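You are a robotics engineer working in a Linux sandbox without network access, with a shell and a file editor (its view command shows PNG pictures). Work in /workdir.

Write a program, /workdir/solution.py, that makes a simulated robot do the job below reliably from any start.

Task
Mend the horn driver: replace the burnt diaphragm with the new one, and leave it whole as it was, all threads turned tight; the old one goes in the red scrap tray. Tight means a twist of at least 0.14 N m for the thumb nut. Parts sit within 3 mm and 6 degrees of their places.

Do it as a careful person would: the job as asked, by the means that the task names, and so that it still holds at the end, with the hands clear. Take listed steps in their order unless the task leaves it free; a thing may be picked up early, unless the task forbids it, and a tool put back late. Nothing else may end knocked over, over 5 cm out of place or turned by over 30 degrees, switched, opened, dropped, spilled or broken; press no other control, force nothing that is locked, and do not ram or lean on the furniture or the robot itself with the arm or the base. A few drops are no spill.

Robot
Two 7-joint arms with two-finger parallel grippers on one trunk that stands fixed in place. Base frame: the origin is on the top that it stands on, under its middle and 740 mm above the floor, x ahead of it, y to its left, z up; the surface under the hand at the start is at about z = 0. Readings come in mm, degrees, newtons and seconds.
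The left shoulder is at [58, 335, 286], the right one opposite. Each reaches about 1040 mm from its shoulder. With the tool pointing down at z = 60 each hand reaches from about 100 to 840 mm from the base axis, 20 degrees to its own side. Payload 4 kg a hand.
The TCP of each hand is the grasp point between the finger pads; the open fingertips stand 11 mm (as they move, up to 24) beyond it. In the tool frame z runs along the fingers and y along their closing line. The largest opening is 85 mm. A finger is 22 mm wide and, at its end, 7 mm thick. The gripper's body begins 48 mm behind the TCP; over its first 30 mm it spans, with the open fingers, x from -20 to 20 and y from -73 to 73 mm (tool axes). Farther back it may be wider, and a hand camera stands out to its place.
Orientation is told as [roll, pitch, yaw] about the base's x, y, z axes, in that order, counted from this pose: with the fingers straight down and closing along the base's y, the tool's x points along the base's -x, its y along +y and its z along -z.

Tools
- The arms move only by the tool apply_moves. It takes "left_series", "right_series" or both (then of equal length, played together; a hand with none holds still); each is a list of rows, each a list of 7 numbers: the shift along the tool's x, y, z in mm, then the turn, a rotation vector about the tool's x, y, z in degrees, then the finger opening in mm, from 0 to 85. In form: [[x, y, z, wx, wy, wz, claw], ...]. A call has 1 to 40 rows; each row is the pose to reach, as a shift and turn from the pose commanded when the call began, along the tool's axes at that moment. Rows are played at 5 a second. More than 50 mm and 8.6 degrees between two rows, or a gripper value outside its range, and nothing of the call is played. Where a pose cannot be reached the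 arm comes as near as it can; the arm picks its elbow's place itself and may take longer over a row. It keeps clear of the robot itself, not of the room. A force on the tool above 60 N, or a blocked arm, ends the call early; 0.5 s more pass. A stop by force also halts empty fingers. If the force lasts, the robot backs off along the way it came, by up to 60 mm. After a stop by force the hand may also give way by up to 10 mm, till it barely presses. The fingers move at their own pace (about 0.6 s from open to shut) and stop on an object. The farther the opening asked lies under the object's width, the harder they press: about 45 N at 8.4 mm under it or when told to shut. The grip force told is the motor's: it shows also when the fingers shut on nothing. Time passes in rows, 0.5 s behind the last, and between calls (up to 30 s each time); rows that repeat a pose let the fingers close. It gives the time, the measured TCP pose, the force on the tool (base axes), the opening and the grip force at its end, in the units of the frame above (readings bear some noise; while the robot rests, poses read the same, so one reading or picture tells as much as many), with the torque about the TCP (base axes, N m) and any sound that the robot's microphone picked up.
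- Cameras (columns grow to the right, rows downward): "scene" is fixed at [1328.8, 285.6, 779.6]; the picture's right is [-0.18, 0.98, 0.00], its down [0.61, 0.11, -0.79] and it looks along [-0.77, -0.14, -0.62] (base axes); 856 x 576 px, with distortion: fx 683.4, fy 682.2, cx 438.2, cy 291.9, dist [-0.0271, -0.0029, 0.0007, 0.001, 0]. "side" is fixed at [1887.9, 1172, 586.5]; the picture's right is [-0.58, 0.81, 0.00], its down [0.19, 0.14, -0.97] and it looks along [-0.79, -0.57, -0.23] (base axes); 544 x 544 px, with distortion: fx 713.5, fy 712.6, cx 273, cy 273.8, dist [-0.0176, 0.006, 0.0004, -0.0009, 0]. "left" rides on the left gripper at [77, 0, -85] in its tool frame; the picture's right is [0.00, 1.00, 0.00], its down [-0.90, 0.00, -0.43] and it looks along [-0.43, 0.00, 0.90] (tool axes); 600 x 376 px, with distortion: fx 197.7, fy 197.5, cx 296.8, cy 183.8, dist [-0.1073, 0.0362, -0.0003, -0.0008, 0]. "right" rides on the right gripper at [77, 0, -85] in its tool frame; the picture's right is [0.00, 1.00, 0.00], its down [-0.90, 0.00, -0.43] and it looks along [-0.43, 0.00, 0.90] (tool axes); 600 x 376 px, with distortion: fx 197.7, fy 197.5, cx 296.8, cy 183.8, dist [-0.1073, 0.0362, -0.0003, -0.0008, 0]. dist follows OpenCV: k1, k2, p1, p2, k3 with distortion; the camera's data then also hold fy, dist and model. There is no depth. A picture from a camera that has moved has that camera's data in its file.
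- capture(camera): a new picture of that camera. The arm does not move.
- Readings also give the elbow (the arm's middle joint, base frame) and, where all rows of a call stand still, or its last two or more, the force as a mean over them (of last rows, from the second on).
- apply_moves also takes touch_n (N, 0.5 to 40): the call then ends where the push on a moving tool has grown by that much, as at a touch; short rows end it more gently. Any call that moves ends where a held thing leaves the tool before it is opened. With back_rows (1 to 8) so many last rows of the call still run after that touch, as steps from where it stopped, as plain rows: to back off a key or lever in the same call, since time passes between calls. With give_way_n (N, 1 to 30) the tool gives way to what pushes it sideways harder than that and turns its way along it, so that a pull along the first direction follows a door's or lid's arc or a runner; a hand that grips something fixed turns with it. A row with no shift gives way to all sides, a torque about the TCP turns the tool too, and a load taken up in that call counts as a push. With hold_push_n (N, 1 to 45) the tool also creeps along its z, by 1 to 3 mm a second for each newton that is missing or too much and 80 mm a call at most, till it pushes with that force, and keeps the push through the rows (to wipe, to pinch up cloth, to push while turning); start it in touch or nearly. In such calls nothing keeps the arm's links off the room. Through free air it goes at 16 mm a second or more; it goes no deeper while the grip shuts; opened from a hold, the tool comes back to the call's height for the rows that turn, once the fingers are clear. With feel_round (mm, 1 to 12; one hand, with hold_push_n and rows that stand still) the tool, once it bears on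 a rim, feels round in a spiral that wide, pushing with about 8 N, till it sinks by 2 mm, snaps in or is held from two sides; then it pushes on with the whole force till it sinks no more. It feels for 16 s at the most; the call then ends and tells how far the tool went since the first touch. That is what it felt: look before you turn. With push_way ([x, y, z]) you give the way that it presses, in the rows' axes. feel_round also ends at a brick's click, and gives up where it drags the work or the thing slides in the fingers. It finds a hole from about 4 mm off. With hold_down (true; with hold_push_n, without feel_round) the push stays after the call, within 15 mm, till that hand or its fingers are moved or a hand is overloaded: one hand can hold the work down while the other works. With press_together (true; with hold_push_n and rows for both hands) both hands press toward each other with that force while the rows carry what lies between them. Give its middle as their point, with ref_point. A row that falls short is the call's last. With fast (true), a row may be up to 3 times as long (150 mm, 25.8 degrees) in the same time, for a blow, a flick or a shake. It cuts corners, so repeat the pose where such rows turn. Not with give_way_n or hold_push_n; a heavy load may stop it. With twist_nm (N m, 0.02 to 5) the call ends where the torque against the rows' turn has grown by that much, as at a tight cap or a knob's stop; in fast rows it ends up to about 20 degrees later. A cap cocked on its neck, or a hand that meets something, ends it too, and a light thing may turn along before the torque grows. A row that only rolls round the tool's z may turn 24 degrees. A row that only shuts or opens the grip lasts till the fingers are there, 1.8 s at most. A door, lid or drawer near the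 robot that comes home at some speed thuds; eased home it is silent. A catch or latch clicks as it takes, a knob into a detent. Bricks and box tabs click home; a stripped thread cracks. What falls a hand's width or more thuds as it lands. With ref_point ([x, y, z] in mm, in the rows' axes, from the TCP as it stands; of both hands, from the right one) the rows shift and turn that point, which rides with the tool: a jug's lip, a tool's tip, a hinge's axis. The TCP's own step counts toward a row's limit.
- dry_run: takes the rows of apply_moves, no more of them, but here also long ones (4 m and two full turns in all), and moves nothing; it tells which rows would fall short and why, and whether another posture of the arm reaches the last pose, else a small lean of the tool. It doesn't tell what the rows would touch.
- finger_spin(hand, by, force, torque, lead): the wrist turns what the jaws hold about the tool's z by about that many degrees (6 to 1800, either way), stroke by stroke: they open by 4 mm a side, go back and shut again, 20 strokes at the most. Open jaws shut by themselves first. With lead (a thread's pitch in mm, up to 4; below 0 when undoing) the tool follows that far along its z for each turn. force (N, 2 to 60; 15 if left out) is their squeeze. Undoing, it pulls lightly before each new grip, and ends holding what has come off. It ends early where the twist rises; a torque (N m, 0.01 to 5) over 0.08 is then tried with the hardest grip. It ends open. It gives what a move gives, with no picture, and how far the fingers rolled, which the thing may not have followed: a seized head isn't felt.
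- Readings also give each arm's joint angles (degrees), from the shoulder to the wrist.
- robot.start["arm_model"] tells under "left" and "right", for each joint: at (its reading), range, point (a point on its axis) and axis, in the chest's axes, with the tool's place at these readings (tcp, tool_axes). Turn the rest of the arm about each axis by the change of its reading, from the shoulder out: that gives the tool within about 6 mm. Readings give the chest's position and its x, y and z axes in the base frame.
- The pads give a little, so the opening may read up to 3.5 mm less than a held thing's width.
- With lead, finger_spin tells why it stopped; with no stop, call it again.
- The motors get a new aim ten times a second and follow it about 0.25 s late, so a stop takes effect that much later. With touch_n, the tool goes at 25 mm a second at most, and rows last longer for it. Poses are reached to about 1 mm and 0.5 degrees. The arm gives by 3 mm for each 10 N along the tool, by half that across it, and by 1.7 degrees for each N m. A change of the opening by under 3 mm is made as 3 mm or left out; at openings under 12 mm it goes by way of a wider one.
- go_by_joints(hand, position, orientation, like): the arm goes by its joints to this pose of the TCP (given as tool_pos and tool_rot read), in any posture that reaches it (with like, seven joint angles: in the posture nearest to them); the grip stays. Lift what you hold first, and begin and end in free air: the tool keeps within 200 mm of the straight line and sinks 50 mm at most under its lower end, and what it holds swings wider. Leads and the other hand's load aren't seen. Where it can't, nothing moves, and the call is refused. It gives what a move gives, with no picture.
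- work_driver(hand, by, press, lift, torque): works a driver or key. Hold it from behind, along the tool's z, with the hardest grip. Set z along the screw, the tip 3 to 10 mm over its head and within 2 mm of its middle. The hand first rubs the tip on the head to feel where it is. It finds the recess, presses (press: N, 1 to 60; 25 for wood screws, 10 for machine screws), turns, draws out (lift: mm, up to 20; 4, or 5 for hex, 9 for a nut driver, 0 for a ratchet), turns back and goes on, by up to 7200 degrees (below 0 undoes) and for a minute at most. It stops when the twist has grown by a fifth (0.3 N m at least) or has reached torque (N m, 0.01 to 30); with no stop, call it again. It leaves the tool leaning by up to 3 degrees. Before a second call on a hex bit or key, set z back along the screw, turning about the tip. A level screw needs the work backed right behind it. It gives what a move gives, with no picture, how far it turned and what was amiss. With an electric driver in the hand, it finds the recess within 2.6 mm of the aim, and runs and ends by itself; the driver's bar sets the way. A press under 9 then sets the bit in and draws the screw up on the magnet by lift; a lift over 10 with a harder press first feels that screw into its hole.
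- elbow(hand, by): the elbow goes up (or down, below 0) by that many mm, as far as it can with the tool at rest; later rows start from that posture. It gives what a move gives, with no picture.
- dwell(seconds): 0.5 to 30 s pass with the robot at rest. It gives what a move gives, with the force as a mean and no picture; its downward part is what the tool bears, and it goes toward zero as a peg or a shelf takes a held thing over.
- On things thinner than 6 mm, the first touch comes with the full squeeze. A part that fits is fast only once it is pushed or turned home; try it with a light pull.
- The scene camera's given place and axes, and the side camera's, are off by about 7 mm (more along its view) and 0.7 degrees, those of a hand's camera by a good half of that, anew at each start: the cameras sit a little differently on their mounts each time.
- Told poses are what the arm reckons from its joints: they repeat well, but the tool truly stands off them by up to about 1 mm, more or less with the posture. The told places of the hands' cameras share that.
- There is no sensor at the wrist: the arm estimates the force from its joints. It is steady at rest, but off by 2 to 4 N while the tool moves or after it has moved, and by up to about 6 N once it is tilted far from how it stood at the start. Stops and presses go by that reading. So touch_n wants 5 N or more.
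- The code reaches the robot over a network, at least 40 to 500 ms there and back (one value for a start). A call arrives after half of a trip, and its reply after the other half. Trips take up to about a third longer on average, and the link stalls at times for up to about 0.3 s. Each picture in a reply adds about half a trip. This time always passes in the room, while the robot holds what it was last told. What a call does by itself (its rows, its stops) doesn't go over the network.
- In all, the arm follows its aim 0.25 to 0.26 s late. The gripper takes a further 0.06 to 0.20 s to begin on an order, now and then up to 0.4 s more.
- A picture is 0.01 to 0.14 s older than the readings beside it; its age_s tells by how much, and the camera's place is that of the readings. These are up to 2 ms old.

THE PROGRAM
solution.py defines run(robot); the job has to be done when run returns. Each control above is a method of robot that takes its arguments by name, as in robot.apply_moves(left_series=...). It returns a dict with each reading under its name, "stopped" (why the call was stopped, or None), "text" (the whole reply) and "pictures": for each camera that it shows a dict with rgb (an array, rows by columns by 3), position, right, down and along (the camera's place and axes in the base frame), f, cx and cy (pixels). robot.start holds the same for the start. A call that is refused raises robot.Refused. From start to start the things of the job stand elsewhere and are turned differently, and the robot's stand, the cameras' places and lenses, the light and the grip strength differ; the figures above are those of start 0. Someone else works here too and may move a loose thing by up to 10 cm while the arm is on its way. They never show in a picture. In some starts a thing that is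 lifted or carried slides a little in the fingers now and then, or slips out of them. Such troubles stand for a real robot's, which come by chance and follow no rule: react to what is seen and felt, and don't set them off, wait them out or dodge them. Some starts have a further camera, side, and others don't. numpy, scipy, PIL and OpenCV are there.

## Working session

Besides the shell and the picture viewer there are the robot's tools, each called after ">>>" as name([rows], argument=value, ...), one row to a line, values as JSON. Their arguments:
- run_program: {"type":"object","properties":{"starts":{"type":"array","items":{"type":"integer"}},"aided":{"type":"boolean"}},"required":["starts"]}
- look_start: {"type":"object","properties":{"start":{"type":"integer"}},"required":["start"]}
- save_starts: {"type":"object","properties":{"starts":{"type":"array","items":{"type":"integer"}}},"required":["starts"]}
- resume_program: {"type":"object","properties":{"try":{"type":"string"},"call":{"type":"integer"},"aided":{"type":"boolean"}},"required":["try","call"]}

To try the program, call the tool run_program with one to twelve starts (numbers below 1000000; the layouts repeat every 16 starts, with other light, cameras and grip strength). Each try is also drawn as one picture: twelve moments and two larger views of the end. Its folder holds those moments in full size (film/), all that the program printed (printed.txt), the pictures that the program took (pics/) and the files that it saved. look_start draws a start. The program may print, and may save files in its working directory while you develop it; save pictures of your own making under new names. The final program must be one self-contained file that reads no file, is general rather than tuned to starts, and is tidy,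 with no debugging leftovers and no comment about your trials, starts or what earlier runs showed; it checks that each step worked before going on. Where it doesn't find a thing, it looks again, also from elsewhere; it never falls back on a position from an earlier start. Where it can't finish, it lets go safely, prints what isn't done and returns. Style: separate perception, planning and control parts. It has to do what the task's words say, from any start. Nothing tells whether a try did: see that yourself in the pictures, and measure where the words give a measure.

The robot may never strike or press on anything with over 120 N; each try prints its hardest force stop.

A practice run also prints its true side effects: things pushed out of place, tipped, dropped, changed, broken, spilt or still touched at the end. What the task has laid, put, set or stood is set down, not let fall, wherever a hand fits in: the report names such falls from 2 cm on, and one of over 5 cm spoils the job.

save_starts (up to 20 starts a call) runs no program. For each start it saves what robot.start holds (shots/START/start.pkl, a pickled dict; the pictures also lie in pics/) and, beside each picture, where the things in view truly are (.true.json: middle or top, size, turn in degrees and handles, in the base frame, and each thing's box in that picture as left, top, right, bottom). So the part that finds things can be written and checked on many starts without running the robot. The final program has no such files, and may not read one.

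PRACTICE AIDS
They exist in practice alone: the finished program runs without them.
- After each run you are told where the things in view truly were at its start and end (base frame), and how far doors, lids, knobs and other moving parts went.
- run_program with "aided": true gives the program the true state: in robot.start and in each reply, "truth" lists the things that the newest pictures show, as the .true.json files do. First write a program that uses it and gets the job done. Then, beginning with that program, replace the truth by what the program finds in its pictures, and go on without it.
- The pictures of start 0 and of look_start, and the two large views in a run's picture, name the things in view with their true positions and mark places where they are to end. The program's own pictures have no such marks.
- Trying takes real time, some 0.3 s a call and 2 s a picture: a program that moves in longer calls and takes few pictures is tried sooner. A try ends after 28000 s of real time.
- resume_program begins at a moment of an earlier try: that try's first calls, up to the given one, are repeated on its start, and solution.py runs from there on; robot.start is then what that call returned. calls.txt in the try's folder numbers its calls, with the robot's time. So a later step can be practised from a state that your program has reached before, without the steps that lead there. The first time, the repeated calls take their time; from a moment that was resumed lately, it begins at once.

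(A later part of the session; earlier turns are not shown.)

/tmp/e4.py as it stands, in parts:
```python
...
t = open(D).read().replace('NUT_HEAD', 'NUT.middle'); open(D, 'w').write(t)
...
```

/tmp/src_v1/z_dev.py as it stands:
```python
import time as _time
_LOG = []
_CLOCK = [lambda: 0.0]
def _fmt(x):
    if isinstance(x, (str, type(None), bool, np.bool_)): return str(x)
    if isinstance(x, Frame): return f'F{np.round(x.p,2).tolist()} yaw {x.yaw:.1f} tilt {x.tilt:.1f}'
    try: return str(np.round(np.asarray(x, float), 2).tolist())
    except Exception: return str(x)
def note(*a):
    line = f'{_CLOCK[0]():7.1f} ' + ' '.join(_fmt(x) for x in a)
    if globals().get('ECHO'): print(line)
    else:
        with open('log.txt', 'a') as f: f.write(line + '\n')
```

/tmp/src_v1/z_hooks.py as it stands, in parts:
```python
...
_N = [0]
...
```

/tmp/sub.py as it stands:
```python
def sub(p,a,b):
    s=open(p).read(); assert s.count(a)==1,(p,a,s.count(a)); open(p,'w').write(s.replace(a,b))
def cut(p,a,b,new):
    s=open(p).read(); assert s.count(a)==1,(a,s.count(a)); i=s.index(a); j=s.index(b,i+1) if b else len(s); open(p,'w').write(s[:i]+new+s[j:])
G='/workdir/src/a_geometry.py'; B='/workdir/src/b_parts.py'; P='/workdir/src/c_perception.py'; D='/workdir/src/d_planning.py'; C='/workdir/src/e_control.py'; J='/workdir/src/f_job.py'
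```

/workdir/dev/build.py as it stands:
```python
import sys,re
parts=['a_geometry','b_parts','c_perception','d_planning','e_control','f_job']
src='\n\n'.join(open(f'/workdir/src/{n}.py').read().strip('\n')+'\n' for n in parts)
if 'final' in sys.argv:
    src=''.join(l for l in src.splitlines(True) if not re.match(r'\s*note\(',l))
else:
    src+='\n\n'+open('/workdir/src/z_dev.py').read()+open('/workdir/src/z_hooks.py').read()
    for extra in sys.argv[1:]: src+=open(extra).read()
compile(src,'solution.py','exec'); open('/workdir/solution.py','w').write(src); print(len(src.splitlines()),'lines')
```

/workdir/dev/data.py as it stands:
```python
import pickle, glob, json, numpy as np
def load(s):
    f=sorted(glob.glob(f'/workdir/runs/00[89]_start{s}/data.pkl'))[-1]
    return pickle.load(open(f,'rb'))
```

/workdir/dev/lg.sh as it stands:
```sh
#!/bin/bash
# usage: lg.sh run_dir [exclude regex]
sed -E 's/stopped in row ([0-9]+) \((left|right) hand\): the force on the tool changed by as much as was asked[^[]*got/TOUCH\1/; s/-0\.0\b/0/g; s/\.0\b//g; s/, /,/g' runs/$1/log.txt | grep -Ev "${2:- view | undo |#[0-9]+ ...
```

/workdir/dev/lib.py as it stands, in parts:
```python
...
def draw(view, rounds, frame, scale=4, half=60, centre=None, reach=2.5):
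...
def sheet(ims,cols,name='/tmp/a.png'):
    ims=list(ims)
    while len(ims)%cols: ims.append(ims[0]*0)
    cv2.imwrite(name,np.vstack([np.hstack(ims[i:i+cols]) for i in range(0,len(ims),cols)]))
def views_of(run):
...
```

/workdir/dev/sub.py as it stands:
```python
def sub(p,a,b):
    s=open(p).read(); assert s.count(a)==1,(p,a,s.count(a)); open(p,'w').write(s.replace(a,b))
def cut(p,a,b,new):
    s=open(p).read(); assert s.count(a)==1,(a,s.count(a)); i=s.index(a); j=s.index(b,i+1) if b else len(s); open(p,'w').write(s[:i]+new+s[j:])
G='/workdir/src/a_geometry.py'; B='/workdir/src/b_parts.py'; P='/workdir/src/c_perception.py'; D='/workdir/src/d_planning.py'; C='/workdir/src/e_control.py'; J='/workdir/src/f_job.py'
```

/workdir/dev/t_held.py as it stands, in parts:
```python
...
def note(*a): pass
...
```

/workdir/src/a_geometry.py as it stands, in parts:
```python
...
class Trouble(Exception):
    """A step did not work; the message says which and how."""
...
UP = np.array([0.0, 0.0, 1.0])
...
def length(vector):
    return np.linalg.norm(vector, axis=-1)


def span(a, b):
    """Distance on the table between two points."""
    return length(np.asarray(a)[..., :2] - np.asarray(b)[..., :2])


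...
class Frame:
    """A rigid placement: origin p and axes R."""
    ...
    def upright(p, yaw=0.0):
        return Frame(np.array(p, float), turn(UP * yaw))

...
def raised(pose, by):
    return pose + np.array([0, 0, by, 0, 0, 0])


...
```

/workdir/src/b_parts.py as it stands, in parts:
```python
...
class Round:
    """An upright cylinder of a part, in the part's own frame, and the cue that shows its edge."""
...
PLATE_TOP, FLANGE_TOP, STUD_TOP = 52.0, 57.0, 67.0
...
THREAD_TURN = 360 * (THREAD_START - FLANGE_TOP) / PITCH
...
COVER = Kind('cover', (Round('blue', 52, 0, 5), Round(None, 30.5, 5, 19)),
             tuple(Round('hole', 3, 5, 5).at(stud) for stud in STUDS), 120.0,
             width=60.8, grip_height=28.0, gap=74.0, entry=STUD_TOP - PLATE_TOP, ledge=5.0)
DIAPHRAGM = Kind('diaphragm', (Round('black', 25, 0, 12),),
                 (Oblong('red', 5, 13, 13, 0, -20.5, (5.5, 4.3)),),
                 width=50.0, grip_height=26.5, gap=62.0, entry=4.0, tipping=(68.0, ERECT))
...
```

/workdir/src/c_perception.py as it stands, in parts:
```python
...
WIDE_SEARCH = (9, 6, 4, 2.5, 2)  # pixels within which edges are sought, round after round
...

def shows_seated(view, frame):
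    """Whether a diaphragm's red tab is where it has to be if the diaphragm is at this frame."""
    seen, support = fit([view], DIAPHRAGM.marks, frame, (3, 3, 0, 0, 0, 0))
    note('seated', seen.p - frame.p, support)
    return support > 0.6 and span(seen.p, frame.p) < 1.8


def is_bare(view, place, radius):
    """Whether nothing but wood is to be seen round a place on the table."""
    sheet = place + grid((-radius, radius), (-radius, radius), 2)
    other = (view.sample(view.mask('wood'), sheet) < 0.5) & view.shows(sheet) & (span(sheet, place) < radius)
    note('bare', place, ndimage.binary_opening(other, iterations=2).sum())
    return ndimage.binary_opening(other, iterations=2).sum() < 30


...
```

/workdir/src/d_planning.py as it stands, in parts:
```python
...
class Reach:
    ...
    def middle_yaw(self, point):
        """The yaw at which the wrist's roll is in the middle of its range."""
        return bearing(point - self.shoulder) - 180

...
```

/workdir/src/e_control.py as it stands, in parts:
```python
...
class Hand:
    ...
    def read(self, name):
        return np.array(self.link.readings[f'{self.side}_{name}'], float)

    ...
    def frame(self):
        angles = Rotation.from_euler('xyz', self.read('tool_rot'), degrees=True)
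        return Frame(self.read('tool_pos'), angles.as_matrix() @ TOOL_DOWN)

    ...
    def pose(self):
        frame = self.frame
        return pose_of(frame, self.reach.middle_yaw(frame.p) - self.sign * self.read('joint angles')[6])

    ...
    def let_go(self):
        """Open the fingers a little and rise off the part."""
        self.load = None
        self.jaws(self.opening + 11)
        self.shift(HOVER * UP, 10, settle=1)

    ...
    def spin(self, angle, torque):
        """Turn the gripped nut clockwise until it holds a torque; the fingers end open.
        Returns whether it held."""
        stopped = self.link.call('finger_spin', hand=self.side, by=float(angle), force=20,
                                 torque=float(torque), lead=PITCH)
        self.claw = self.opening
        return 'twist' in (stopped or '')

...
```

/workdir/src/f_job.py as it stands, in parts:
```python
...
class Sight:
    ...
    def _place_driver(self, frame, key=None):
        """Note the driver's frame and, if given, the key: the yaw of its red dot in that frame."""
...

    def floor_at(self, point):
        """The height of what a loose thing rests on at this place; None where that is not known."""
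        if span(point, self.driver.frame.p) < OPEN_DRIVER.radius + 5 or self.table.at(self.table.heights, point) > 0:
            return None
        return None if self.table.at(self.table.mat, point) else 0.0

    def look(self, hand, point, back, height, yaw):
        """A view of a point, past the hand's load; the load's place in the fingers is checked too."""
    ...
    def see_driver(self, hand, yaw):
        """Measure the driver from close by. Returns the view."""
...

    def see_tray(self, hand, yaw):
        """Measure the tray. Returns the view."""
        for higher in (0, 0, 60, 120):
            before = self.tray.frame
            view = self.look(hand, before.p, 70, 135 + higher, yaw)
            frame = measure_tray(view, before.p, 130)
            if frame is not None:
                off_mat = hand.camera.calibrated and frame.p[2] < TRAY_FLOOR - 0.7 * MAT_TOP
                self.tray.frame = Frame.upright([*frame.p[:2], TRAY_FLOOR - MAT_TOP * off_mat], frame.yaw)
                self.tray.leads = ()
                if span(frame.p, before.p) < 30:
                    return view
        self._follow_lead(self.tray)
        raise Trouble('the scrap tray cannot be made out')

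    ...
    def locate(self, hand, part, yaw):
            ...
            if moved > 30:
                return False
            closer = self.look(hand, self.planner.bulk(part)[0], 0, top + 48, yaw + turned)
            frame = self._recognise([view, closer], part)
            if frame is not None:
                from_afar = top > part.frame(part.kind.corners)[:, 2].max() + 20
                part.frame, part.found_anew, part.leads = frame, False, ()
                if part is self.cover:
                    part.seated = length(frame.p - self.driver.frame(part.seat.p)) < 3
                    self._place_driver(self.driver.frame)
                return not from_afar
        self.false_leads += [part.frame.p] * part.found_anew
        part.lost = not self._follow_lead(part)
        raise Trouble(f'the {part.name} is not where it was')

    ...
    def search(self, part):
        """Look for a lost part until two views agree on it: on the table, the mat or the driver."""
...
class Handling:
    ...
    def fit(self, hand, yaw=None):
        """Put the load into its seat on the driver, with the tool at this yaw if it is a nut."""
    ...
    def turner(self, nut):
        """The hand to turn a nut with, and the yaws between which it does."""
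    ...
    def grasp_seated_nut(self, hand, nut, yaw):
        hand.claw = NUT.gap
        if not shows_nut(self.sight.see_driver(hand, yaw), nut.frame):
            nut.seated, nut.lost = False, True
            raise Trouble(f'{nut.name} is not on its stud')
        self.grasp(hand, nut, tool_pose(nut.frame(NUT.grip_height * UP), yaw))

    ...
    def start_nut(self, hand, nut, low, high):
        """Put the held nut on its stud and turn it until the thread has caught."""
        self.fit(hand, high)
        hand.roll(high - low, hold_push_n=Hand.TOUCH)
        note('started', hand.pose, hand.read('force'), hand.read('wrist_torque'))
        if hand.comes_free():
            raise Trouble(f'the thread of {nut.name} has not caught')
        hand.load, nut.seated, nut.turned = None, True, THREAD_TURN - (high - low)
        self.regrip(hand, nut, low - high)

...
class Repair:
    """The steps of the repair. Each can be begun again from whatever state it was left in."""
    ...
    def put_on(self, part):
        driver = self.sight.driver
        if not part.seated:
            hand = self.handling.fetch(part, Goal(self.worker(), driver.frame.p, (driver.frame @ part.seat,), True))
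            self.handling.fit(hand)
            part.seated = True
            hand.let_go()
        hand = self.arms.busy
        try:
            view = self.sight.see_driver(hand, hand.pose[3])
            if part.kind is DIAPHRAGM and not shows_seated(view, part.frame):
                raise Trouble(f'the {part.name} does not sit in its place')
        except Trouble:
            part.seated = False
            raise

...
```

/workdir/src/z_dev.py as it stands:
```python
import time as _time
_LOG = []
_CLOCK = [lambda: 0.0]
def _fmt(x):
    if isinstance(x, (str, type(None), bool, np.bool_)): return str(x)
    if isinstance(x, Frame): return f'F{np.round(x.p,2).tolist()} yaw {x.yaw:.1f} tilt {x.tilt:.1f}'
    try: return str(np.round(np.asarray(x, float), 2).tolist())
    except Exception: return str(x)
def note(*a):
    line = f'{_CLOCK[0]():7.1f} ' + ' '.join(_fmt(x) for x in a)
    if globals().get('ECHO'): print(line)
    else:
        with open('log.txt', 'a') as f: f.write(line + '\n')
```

View /tmp/a.png

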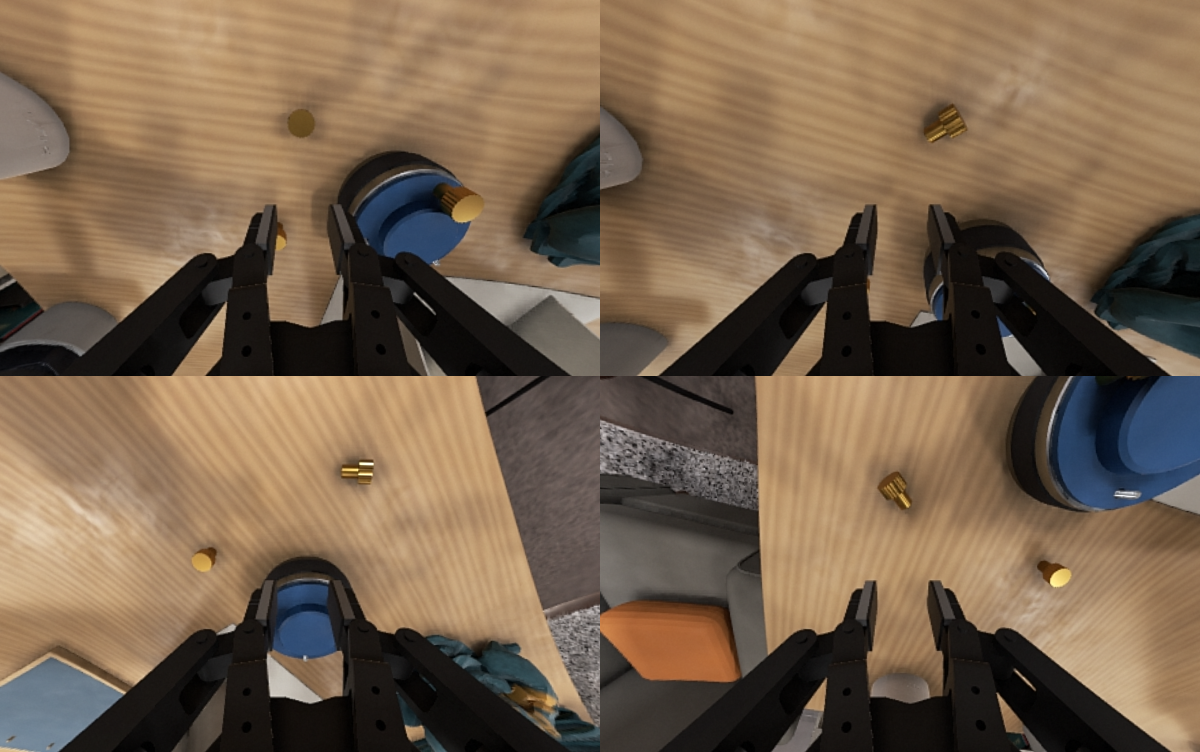

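```bash
cd /workdir && cat > /tmp/e.py <<'E'
exec(open('/workdir/dev/sub.py').read())
cut(P,"def shows_seated(view, frame):","def is_bare(view, place, radius):",'''def shows_seated(views, frame):
    """Whether a diaphragm is at this frame: its red tab in place, and no side of its ring raised."""
    tab, tab_support = fit(views, DIAPHRAGM.marks, frame, (3, 3, 0, 0, 0, 0))
    ring, _ = fit(views, DIAPHRAGM.shape, frame, (5,) * 6, reaches=WIDE_SEARCH)
    rise = ring.p[2] - frame.p[2] + DIAPHRAGM.radius * np.radians(ring.tilt)
    note('seated', tab.p - frame.p, tab_support, ring.p - frame.p, ring.tilt, _, 'rise', rise)
    return tab_support > 0.6 and span(tab.p, frame.p) < 1.8 and rise < 3.3


''')
sub(J,'''    def floor_at(self, point):''','''    def note_seated(self, part, seated=True):
        part.seated = seated
        self._place_driver(self.driver.frame)

    def floor_at(self, point):''')
sub(J,'''                    part.seated = length(frame.p - self.driver.frame(part.seat.p)) < 3
                    self._place_driver(self.driver.frame)
''','''                    self.note_seated(part, length(frame.p - self.driver.frame(part.seat.p)) < 3)
''')
sub(J,'''    def see_tray(self, hand, yaw):''','''    def sits_home(self, hand, diaphragm):
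        """Look at a diaphragm in the driver from above and from two sides."""
        yaw, views = hand.pose[3], [self.see_driver(hand, hand.pose[3])]
        for turned in (0, np.copysign(90, hand.reach.middle_yaw(diaphragm.frame.p) - yaw)):
            views.append(self.look(hand, diaphragm.frame.p, 0, 120, yaw + turned))
        return shows_seated(views, diaphragm.frame)

    def see_tray(self, hand, yaw):''')
sub(J,'''        hand.load, nut.seated, nut.turned = None, True, THREAD_TURN - (high - low)
''','''        hand.load, nut.turned = None, THREAD_TURN - (high - low)
        self.sight.note_seated(nut)
''')
sub(J,'''            part.seated = True
            hand.let_go()
        hand = self.arms.busy
        try:
            view = self.sight.see_driver(hand, hand.pose[3])
            if part.kind is DIAPHRAGM and not shows_seated(view, part.frame):
                raise Trouble(f'the {part.name} does not sit in its place')
''','''            self.sight.note_seated(part)
            hand.let_go()
        hand = self.arms.busy
        try:
            if part.kind is COVER:
                self.sight.see_driver(hand, hand.pose[3])
            elif not self.sight.sits_home(hand, part):
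                raise Trouble(f'the {part.name} does not sit in its place')
''')
E
python3 /tmp/e.py; ls runs/025_start106; grep -n "seated" src/f_job.py | cut -c1-150
```

```text
calls.txt
film
film.png
log.txt
pics
printed.txt
solution.py
state0.pkl
state1.pkl
state10.pkl
state11.pkl
state12.pkl
state2.pkl
state3.pkl
state4.pkl
state5.pkl
state6.pkl
state7.pkl
state8.pkl
state9.pkl
views.pkl
16:        self.old = Part('burnt diaphragm', DIAPHRAGM, seated=True)
17:        self.cover = Part('cover', COVER, seat=Frame.upright(PLATE_TOP * UP), seated=True)
18:        self.nuts = [Part(f'thumb nut {k + 1}', NUT, seat=Frame.upright(stud + FLANGE_TOP * UP), seated=True)
79:            if part.seated:
83:    def note_seated(self, part, seated=True):
84:        part.seated = seated
130:        kind = closed_driver([nut.seated for nut in self.nuts]) if self.cover.seated else OPEN_DRIVER
150:        self._place_driver(frame @ Frame.upright([0, 0, 0], -key), None if self.cover.seated else key)
157:        return shows_seated(views, diaphragm.frame)
196:        if part is self.driver or part.seated:
216:        if part.seated:
238:                    self.note_seated(part, length(frame.p - self.driver.frame(part.seat.p)) < 3)
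304:        part.seated = False
410:    def grasp_seated_nut(self, hand, nut, yaw):
413:            nut.seated, nut.lost = False, True
426:        self.grasp_seated_nut(hand, nut, low)
447:        self.sight.note_seated(nut)
510:        if part.seated and part.kind is NUT:
538:        if not part.seated:
541:            self.sight.note_seated(part)
550:            part.seated = False
555:        if nut.seated:
556:            self.handling.grasp_seated_nut(hand, nut, high)
570:                nut.seated, nut.lost = False, True
```

```bash
cd /workdir && cat > dev/retest.py <<'E'

def _nut_yaw(hand, nut):
    r = hand.link.robot.capture(camera=hand.side); _N[0] += 1
    ts = [t for t in r.get('truth') or [] if t['name'] == 'thumb nut' and span(t['centre'], nut.frame.p) < 8]
    return ts[0]['yaw'] if ts else None
_leave = Repair.leave
def _retest_leave(self):
    try:
        for nut in self.sight.nuts:
            if not nut.seated: continue
            hand, low, high = self.handling.turner(nut)
            self.handling.grasp_seated_nut(hand, nut, high)
            a = _nut_yaw(hand, nut); y0 = hand.pose[3]
            held = hand.spin(60, 0.15)
            b = _nut_yaw(hand, nut)
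            note('RETEST', nut.name, a, b, held, y0 - hand.pose[3]); print('retest', a, b, held)
            hand.let_go()
    except Exception: note(_tb.format_exc())
    _leave(self)
Repair.leave = _retest_leave
E
python3 dev/build.py final && python3 dev/lint.py; python3 dev/build.py dev/retest.py
```

```text
2183 lines
unused def run
unused arg edges eye
2324 lines
```

>>> run_program(starts=[103,106,108,109,110,111,112,113], aided=true)

```text
start 103: the program ran to its end; ended at 1206 s after 457 calls; force stops 0; side effects: none; picture: runs/027_start103/film.png
truly, at the start (base frame, mm): horn driver middle [364.0, 369.0, 34.0], turned -141.0 degrees; new diaphragm middle [718.0, -222.0, 27.0], turned 7.0 degrees; driver back cover middle [364.0, 369.0, 62.0], turned -141.0 degrees; thumb nut middle [390.0, 337.0, 71.0], turned -141.0 degrees; thumb nut middle [379.0, 409.0, 71.0], turned -141.0 degrees; thumb nut middle [322.0, 363.0, 71.0], turned -141.0 degrees; red scrap tray top [654.0, -52.0, 15.0], turned -77.0 degrees; horn driver leaflet middle [574.0, 147.0, 133.0], turned -4.0 degrees; teal tour t-shirt middle [734.0, 449.0, 41.0], its own corners (two of the hem, then the upper outer ends) [[690.0, 313.0, 2.0], [716.0, 449.0, 1.0], [811.0, 363.0, 3.0], [655.0, 379.0, 1.0]], the middle of its top edge [743.0, 588.0, 9.0], 13% lying open; scrap tray middle [654.0, -52.0, 24.0], turned -77.0 degrees; horn driver work board middle [552.0, -181.0, 10.0], turned 7.0 degrees
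truly, at the end (base frame, mm): horn driver middle [363.0, 368.0, 34.0], turned -143.0 degrees; new diaphragm middle [362.0, 368.0, 59.0], turned -142.0 degrees; driver back cover middle [363.0, 368.0, 61.0], turned -143.0 degrees; thumb nut middle [388.0, 335.0, 71.0], turned -86.0 degrees; thumb nut middle [379.0, 407.0, 71.0], turned 125.0 degrees; thumb nut middle [321.0, 363.0, 71.0], turned -50.0 degrees; burnt diaphragm middle [654.0, -52.0, 23.0], turned 163.0 degrees; red scrap tray top [654.0, -52.0, 15.0], turned -77.0 degrees
The horn driver is mended.
retest 125.0 125.0 True
retest -46.0 -50.0 True
retest -85.0 -86.0 True
t 1206.2

start 106: the program ran to its end; ended at 1290 s after 411 calls; force stops 0; side effects: none; picture: runs/027_start106/film.png
truly, at the start (base frame, mm): horn driver middle [265.0, 325.0, 34.0], turned 153.0 degrees; new diaphragm middle [693.0, -412.0, 27.0], turned -2.0 degrees; driver back cover middle [265.0, 325.0, 62.0], turned 153.0 degrees; thumb nut middle [246.0, 288.0, 71.0], turned 153.0 degrees; thumb nut middle [306.0, 328.0, 71.0], turned 153.0 degrees; thumb nut middle [241.0, 360.0, 71.0], turned 153.0 degrees; horn driver leaflet middle [665.0, -43.0, 133.0], turned 8.0 degrees
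truly, at the end (base frame, mm): horn driver middle [264.0, 325.0, 34.0], turned 154.0 degrees; new diaphragm middle [264.0, 326.0, 59.0], turned 151.0 degrees; driver back cover middle [265.0, 326.0, 61.0], turned 154.0 degrees; thumb nut middle [246.0, 288.0, 71.0], turned -85.0 degrees; thumb nut middle [306.0, 328.0, 71.0], turned -124.0 degrees; thumb nut middle [241.0, 360.0, 71.0], turned -55.0 degrees; burnt diaphragm middle [743.0, -291.0, 23.0], turned 124.0 degrees; red scrap tray top [743.0, -291.0, 15.0], turned -41.0 degrees
the new diaphragm slipped out of the fingers; trying again
The horn driver is mended.
retest -62.0 -55.0 True
retest -87.0 -85.0 True
retest -124.0 -124.0 True
t 1290.0

start 108: the program ran to its end; ended at 1222 s after 441 calls; force stops 0; side effects: none; picture: runs/027_start108/film.png
truly, at the start (base frame, mm): horn driver middle [220.0, 518.0, 34.0], turned -166.0 degrees; new diaphragm middle [681.0, -272.0, 27.0], turned 1.0 degrees; driver back cover middle [220.0, 518.0, 62.0], turned -166.0 degrees; thumb nut middle [230.0, 477.0, 71.0], turned -166.0 degrees; thumb nut middle [251.0, 547.0, 71.0], turned -166.0 degrees; thumb nut middle [180.0, 530.0, 71.0], turned -166.0 degrees; red scrap tray top [645.0, -148.0, 15.0], turned 149.0 degrees; horn driver leaflet middle [481.0, 141.0, 133.0], turned 8.0 degrees; teal tour t-shirt middle [584.0, 449.0, 41.0], its own corners (two of the hem, then the upper outer ends) [[540.0, 313.0, 2.0], [566.0, 449.0, 1.0], [661.0, 363.0, 3.0], [505.0, 379.0, 1.0]], the middle of its top edge [593.0, 588.0, 9.0], 13% lying open; scrap tray middle [645.0, -148.0, 24.0], turned 149.0 degrees; horn driver work board middle [520.0, -214.0, 10.0], turned 1.0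 degrees
truly, at the end (base frame, mm): horn driver middle [219.0, 518.0, 34.0], turned -167.0 degrees; new diaphragm middle [220.0, 518.0, 59.0], turned -166.0 degrees; driver back cover middle [219.0, 519.0, 61.0], turned -167.0 degrees; thumb nut middle [229.0, 477.0, 71.0], turned -66.0 degrees; thumb nut middle [250.0, 547.0, 71.0], turned -80.0 degrees; thumb nut middle [179.0, 530.0, 71.0], turned -124.0 degrees; burnt diaphragm middle [645.0, -148.0, 23.0], turned 179.0 degrees; red scrap tray top [645.0, -148.0, 15.0], turned 149.0 degrees
The horn driver is mended.
retest -86.0 -81.0 True
retest -124.0 -124.0 True
retest -66.0 -66.0 True
t 1221.5

start 109: the program ran to its end; ended at 1321 s after 488 calls; force stops 0; side effects: none; picture: runs/027_start109/film.png
truly, at the start (base frame, mm): horn driver middle [421.0, 351.0, 34.0], turned 122.0 degrees; new diaphragm middle [691.0, -216.0, 27.0], turned -1.0 degrees; driver back cover middle [421.0, 351.0, 62.0], turned 122.0 degrees; thumb nut middle [385.0, 329.0, 71.0], turned 122.0 degrees; thumb nut middle [458.0, 331.0, 71.0], turned 122.0 degrees; thumb nut middle [419.0, 393.0, 71.0], turned 122.0 degrees; red scrap tray top [813.0, -107.0, 15.0], turned -1.0 degrees; horn driver leaflet middle [515.0, 139.0, 133.0], turned -5.0 degrees; teal tour t-shirt middle [634.0, 449.0, 41.0], its own corners (two of the hem, then the upper outer ends) [[590.0, 313.0, 2.0], [616.0, 449.0, 1.0], [711.0, 363.0, 3.0], [555.0, 379.0, 1.0]], the middle of its top edge [643.0, 588.0, 9.0], 13% lying open; horn driver work board middle [532.0, -154.0, 10.0], turned -1.0 degrees
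truly, at the end (base frame, mm): horn driver middle [420.0, 349.0, 34.0], turned 123.0 degrees; new diaphragm middle [420.0, 349.0, 59.0], turned 123.0 degrees; driver back cover middle [421.0, 349.0, 61.0], turned 122.0 degrees; thumb nut middle [385.0, 327.0, 71.0], turned -168.0 degrees; thumb nut middle [458.0, 330.0, 71.0], turned 160.0 degrees; thumb nut middle [418.0, 391.0, 71.0], turned 47.0 degrees; burnt diaphragm middle [811.0, -109.0, 23.0], turned -38.0 degrees; red scrap tray top [813.0, -107.0, 15.0], turned -1.0 degrees
The horn driver is mended.
retest 49.0 47.0 True
retest -168.0 -168.0 True
retest 161.0 160.0 True
t 1321.1

start 110: the program ran to its end; ended at 1269 s after 507 calls; force stops 0; side effects: none; picture: runs/027_start110/film.png
truly, at the start (base frame, mm): horn driver middle [463.0, 270.0, 34.0], turned -127.0 degrees; new diaphragm middle [798.0, -512.0, 27.0], turned -3.0 degrees; driver back cover middle [463.0, 270.0, 62.0], turned -127.0 degrees; thumb nut middle [496.0, 245.0, 71.0], turned -127.0 degrees; thumb nut middle [468.0, 312.0, 71.0], turned -127.0 degrees; thumb nut middle [424.0, 254.0, 71.0], turned -127.0 degrees; red scrap tray top [706.0, -334.0, 15.0], turned -78.0 degrees; horn driver leaflet middle [627.0, -60.0, 133.0], turned -3.0 degrees; teal tour t-shirt middle [684.0, 199.0, 41.0], its own corners (two of the hem, then the upper outer ends) [[640.0, 63.0, 2.0], [666.0, 199.0, 1.0], [761.0, 113.0, 3.0], [605.0, 129.0, 1.0]], the middle of its top edge [693.0, 338.0, 9.0], 13% lying open
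truly, at the end (base frame, mm): horn driver middle [463.0, 269.0, 34.0], turned -126.0 degrees; new diaphragm middle [463.0, 269.0, 59.0], turned -126.0 degrees; driver back cover middle [464.0, 269.0, 61.0], turned -125.0 degrees; thumb nut middle [497.0, 245.0, 71.0], turned -151.0 degrees; thumb nut middle [467.0, 311.0, 71.0], turned -44.0 degrees; thumb nut middle [425.0, 252.0, 71.0], turned -48.0 degrees; burnt diaphragm middle [706.0, -334.0, 23.0], turned -153.0 degrees; red scrap tray top [706.0, -334.0, 15.0], turned -78.0 degrees
the new diaphragm does not sit in its place; trying again
The horn driver is mended.
retest -44.0 -44.0 True
retest -48.0 -48.0 True
retest -151.0 -151.0 True
t 1269.2

start 111: the program ran to its end; ended at 1251 s after 443 calls; force stops 0; side effects: none; picture: runs/027_start111/film.png
truly, at the start (base frame, mm): horn driver middle [405.0, 415.0, 34.0], turned 149.0 degrees; new diaphragm middle [710.0, -243.0, 27.0], turned -5.0 degrees; driver back cover middle [405.0, 415.0, 62.0], turned 149.0 degrees; thumb nut middle [383.0, 379.0, 71.0], turned 149.0 degrees; thumb nut middle [447.0, 415.0, 71.0], turned 149.0 degrees; thumb nut middle [384.0, 452.0, 71.0], turned 149.0 degrees; red scrap tray top [747.0, -96.0, 15.0], turned -42.0 degrees; horn driver leaflet middle [594.0, 146.0, 133.0], turned 4.0 degrees; horn driver work board middle [556.0, -169.0, 10.0], turned -5.0 degrees; teal tour t-shirt middle [734.0, 449.0, 41.0], its own corners (two of the hem, then the upper outer ends) [[690.0, 313.0, 2.0], [716.0, 449.0, 1.0], [811.0, 363.0, 3.0], [655.0, 379.0, 1.0]], the middle of its top edge [743.0, 588.0, 9.0], 13% lying open
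truly, at the end (base frame, mm): horn driver middle [403.0, 415.0, 34.0], turned 148.0 degrees; new diaphragm middle [402.0, 415.0, 59.0], turned 147.0 degrees; driver back cover middle [403.0, 415.0, 61.0], turned 147.0 degrees; thumb nut middle [381.0, 379.0, 71.0], turned -130.0 degrees; thumb nut middle [445.0, 414.0, 71.0], turned -84.0 degrees; thumb nut middle [383.0, 452.0, 71.0], turned -133.0 degrees; burnt diaphragm middle [747.0, -96.0, 23.0], turned 65.0 degrees; red scrap tray top [747.0, -96.0, 15.0], turned -42.0 degrees
The horn driver is mended.
retest -133.0 -133.0 True
retest -132.0 -130.0 True
retest -83.0 -84.0 True
t 1251.1

start 112: the program ran to its end; ended at 1400 s after 448 calls; force stops 0; side effects: none; picture: runs/027_start112/film.png
truly, at the start (base frame, mm): horn driver middle [362.0, 375.0, 34.0], turned 144.0 degrees; new diaphragm middle [733.0, -318.0, 27.0], turned -1.0 degrees; driver back cover middle [362.0, 375.0, 62.0], turned 144.0 degrees; thumb nut middle [337.0, 341.0, 71.0], turned 144.0 degrees; thumb nut middle [404.0, 370.0, 71.0], turned 144.0 degrees; thumb nut middle [345.0, 413.0, 71.0], turned 144.0 degrees; red scrap tray top [766.0, -183.0, 15.0], turned -2.0 degrees; horn driver leaflet middle [606.0, 76.0, 133.0], turned 4.0 degrees
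truly, at the end (base frame, mm): horn driver middle [362.0, 374.0, 34.0], turned 143.0 degrees; new diaphragm middle [361.0, 374.0, 59.0], turned 142.0 degrees; driver back cover middle [362.0, 375.0, 61.0], turned 144.0 degrees; thumb nut middle [336.0, 341.0, 71.0], turned -158.0 degrees; thumb nut middle [403.0, 369.0, 71.0], turned -106.0 degrees; thumb nut middle [346.0, 413.0, 71.0], turned -14.0 degrees; burnt diaphragm middle [768.0, -184.0, 23.0], turned 118.0 degrees; red scrap tray top [766.0, -183.0, 15.0], turned -2.0 degrees
the fingers met something on their way down to the cover; trying again
The horn driver is mended.
retest -11.0 -14.0 True
retest -158.0 -158.0 True
retest -105.0 -106.0 True
t 1399.3

start 113: the program ran to its end; ended at 1203 s after 409 calls; force stops 0; side effects: none; picture: runs/027_start113/film.png
truly, at the start (base frame, mm): horn driver middle [294.0, 242.0, 34.0], turned 108.0 degrees; new diaphragm middle [721.0, -423.0, 27.0], turned 4.0 degrees; driver back cover middle [294.0, 242.0, 62.0], turned 108.0 degrees; thumb nut middle [254.0, 230.0, 71.0], turned 108.0 degrees; thumb nut middle [325.0, 214.0, 71.0], turned 108.0 degrees; thumb nut middle [303.0, 284.0, 71.0], turned 108.0 degrees; red scrap tray top [700.0, -285.0, 15.0], turned -179.0 degrees; teal tour t-shirt middle [734.0, 249.0, 41.0], its own corners (two of the hem, then the upper outer ends) [[690.0, 113.0, 2.0], [716.0, 249.0, 1.0], [811.0, 163.0, 3.0], [655.0, 179.0, 1.0]], the middle of its top edge [743.0, 388.0, 9.0], 13% lying open; horn driver leaflet middle [656.0, -33.0, 133.0], turned -2.0 degrees
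truly, at the end (base frame, mm): horn driver middle [294.0, 242.0, 34.0], turned 108.0 degrees; new diaphragm middle [295.0, 242.0, 59.0], turned 109.0 degrees; driver back cover middle [295.0, 242.0, 61.0], turned 108.0 degrees; thumb nut middle [254.0, 229.0, 71.0], turned -117.0 degrees; thumb nut middle [325.0, 214.0, 71.0], turned 178.0 degrees; thumb nut middle [303.0, 283.0, 71.0], turned -5.0 degrees; burnt diaphragm middle [701.0, -285.0, 23.0], turned 107.0 degrees; red scrap tray top [700.0, -285.0, 15.0], turned -179.0 degrees
The horn driver is mended.
retest -15.0 -6.0 True
retest -123.0 -117.0 True
retest 177.0 178.0 True
t 1202.9
```

```bash
cd /workdir && for r in runs/027_*; do echo "$r"; grep -E " seated |fit new|felt new" $r/log.txt | cut -c1-130; done; bash dev/lg.sh 027_start112 "measure|undo|tighten|turner|state| nut \[|disc" 400 | grep -B7 -A8 "TROUBLE" | sed -E 's/horn driv.*(driver ba[^;]*;).*/\1/' | cut -c1-200
```

```text
runs/027_start103
  596.8 fit new diaphragm [-0.52, -0.28, 0.92] [-0.6, 0.3, 0.9]
  606.6 seated [-0.89, 0.25, 0.0] 0.96 [-0.6, -0.64, 1.11] 1.34 0.81 rise 1.69
runs/027_start106
  643.3 fit new diaphragm [-0.14, 0.45, -0.86] [1.6, -2.5, 0.4]
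  653.7 seated [0.61, 0.06, 0.0] 1.0 [-1.25, 0.54, 0.79] 2.69 0.79 rise 1.97
runs/027_start108
  630.2 fit new diaphragm [0.19, -0.01, 0.84] [1.1, -0.3, 2.2]
  640.0 seated [0.17, 0.09, 0.0] 0.94 [-0.17, -0.04, 0.93] 0.4 0.81 rise 1.11
runs/027_start109
  675.8 fit new diaphragm [0.53, -0.67, 0.44] [0.8, 2.5, -0.6]
  686.6 seated [0.28, -0.36, 0.0] 0.89 [0.07, -1.19, 0.69] 3.82 0.74 rise 2.36
runs/027_start110
  621.5 fit new diaphragm [0.53, 0.02, 0.75] [-1.9, 0.5, -0.4]
  631.5 seated [0.28, 0.19, 0.0] 0.98 [0.69, -0.92, 1.63] 6.2 0.75 rise 4.34
  654.2 fit new diaphragm [0.22, 0.03, 0.7] [-1.7, 1.1, -1.0]
  663.8 seated [-0.4, 0.12, 0.0] 0.98 [0.25, 0.03, 0.74] 0.33 0.82 rise 0.88
runs/027_start111
  641.7 fit new diaphragm [-0.02, 0.0, 0.32] [1.4, -0.4, 0.2]
  652.0 seated [-0.94, 0.03, 0.0] 0.99 [-1.06, -0.56, 1.16] 2.01 0.76 rise 2.04
runs/027_start112
  695.9 fit new diaphragm [-0.79, 0.29, 0.55] [-0.5, 0.0, 2.0]
  708.9 seated [0.05, 0.57, 0.0] 0.77 [0.05, 0.34, 1.13] 1.6 0.73 rise 1.83
runs/027_start113
  565.0 fit new diaphragm [0.63, 0.28, 0.67] [-1.6, -0.9, 2.3]
  574.6 seated [0.71, 0.56, 0.0] 0.96 [0.8, 0.84, 1.17] 4.68 0.8 rise 3.21
  695.9 fit new diaphragm [-0.79,0.29,0.55] [-0.5,0,2]
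  708.9 seated [0.05,0.57,0] 0.77 [0.05,0.34,1.13] 1.6 0.73 rise 1.83
  708.9 STEP fit the cover
  708.9 move cover left 101.28 True [515.24,429.33,28,-300,0,0] 4
  713.8 spot cover [514.64,430.73,0] 0.93
  716.5 move cover left 102.94 True [515.45,430.16,28,-300.23,0,0] 4
  722.3    #256 apply_moves TOUCH7
  722.3 TROUBLE the fingers met something on their way down to the cover 
  725.8 move cover left 102.94 True [515.45,430.16,28,-300.23,0,0] 4
  727.8 spot cover [502.85,437.56,0] 0.12
  727.8 spot cover [459.85,464.56,0] 0.9
  727.8 move cover left 100.54 True [459.85,464.56,28,-180.23,0,0] 4
  733.1 spot cover [459.25,463.96,0] 0.94
  735.9 move cover left 102.9 True [459.41,464.51,28,-184.15,0,0] 4
  741.6 sink [0.51,-0.39,0]
  743.3 grasp cover 60.9 35.7
```

```bash
cd /workdir && for s in 103 112 113 106; do echo $s; sed -n '/STEP screw on thumb nut 2/,$p' runs/027_start$s/log.txt | grep -E "view|RETEST" | python3 -c "
import sys,re
prev=None
for l in sys.stdin:
    if 'RETEST' in l: print('   ',l.strip()); continue
    ns=re.findall(r'thumb nut \[(\d+), (\d+), 71\] (-?\d+)',l)
    s=' '.join(f'({a[:2]},{b[:2]}){c}' for a,b,c in sorted(ns))
    if s!=prev: print('  ',l.split()[0],s)
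    prev=s
"; done; ls dev
```

```text
103
   792.7 (38,40)125
   948.3 (32,36)-46 (37,40)125
   1122.8 (32,36)-46 (37,40)125 (38,33)-85
    1156.6 RETEST thumb nut 1 125.0 125.0 True 3.5
    1179.1 RETEST thumb nut 2 -46.0 -50.0 True 22.5
   1183.8 (32,36)-50 (37,40)125 (38,33)-85
    1200.4 RETEST thumb nut 3 -85.0 -86.0 True 3.1
112
   959.4 (34,41)-10
   1130.3 (33,34)-157 (34,41)-11
   1300.2 (33,34)-158 (34,41)-11 (40,36)-105
    1339.4 RETEST thumb nut 1 -11.0 -14.0 True -0.2
   1345.6 (33,34)-158 (34,41)-14 (40,36)-105
    1365.0 RETEST thumb nut 2 -158.0 -158.0 True 6.6
    1391.6 RETEST thumb nut 3 -105.0 -106.0 True 18.7
113
   797.9 (30,28)-15
   959.8 (25,23)-123 (30,28)-15
   1113.1 (25,22)-123 (30,28)-15 (32,21)177
    1146.9 RETEST thumb nut 1 -15.0 -6.0 True 0.8
   1151.3 (25,23)-123 (30,28)-6 (32,21)177
    1169.8 RETEST thumb nut 2 -123.0 -117.0 True 2.4
   1174.2 (25,22)-117 (30,28)-5 (32,21)177
    1190.6 RETEST thumb nut 3 177.0 178.0 True 1.3
106
   863.9 (24,36)-62
   1026.9 (24,36)-62 (24,28)-87
   1197.0 (24,36)-62 (24,28)-88 (30,32)-124
    1233.0 RETEST thumb nut 1 -62.0 -55.0 True 4.2
   1238.0 (24,36)-55 (24,28)-87 (30,32)-124
    1257.5 RETEST thumb nut 2 -87.0 -85.0 True 3.0
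   1262.5 (24,36)-55 (24,28)-85 (30,32)-124
    1280.0 RETEST thumb nut 3 -124.0 -124.0 True 9.3
arm2.py
base.py
build.py
data.py
drop.py
final_v1.py
geo.py
geo2.py
lg.sh
lib.py
lint.py
lq.sh
moves.py
pre.py
retest.py
sub.py
t_cal.py
t_cand.py
t_close.py
t_disc.py
t_held.py
t_held2.py
t_held_cache.py
t_map.py
t_mem.py
t_plan.py
t_rest.py
t_survey.py
t_sv.py
t_topple.py
t_tray.py
t_tray_cache.py
t_wood.py
x.py
```

```bash
cd /workdir && cat > dev/t_seat.py <<'E'
exec(open('/workdir/dev/lib.py').read())
import re
def note(*a): pass
def sets(prefixes=('027',)):
    out=[]
    V=views_of('026_start106')
    for name,W,drv in (('raised',V[:8],Frame.upright([264.87,325.78,0],154.93)),('seated',V[-8:],Frame.upright([264.21,325.68,0],153.96))):
        for tri in ((1,2,6),(5,6,2)): out.append((name,[W[k] for k in tri],drv@Frame.upright(PLATE_TOP*UP)))
    for run in sorted(os.listdir('/workdir/runs')):
        if run[:3] not in prefixes: continue
        L=open(f'/workdir/runs/{run}/log.txt').read().splitlines(); V=views_of(run)
        for l in L:
            m=re.search(r'view (\d+) (left|right)',l)
            if m: last=int(m.group(1))
            m=re.search(r'measure horn driver \[([-\d.]+), ([-\d.]+), [-\d.]+\] ([-\d.]+)',l)
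            if m: x,y,yaw=map(float,m.groups())
            if ' seated [' in l:
                t=[t for t in V[last].d['truth'] or [] if t['name']=='new diaphragm']
                out.append((run[9:]+(f" z{t[0]['foot_top_z']} t{t[0]['tilt']}" if t else ''),V[last-2:last+1],Frame.upright([x,y,PLATE_TOP],yaw)))
    return out
E
cat > /tmp/t.py <<'E'
exec(open('/workdir/dev/t_seat.py').read())
S=sets()
pickle.dump([(n,[v.d for v in vs],(f.p,f.R)) for n,vs,f in S],open('/tmp/seat.pkl','wb'))
ims=[]
for n,vs,seat in S:
    if n[:3] in ('110','113','109') and len(ims)<12:
        for v in vs: ims.append(draw(v,DIAPHRAGM.shape+(Round('steel',15.5,12,12),),seat,scale=4,half=48))
sheet(ims,6)
print([n for n,_,_ in S])
E
python3 /tmp/t.py
```

```text
['raised', 'raised', 'seated', 'seated', '103 z[52.0, 65.0] t0', '106 z[52.0, 65.0] t0', '108 z[52.0, 65.0] t0', '109 z[52.0, 65.0] t0', '110 z[52.0, 65.0] t0', '110 z[52.0, 65.0] t0', '111 z[52.0, 65.0] t0', '112 z[52.0, 65.0] t0', '113 z[52.0, 65.0] t0']
```

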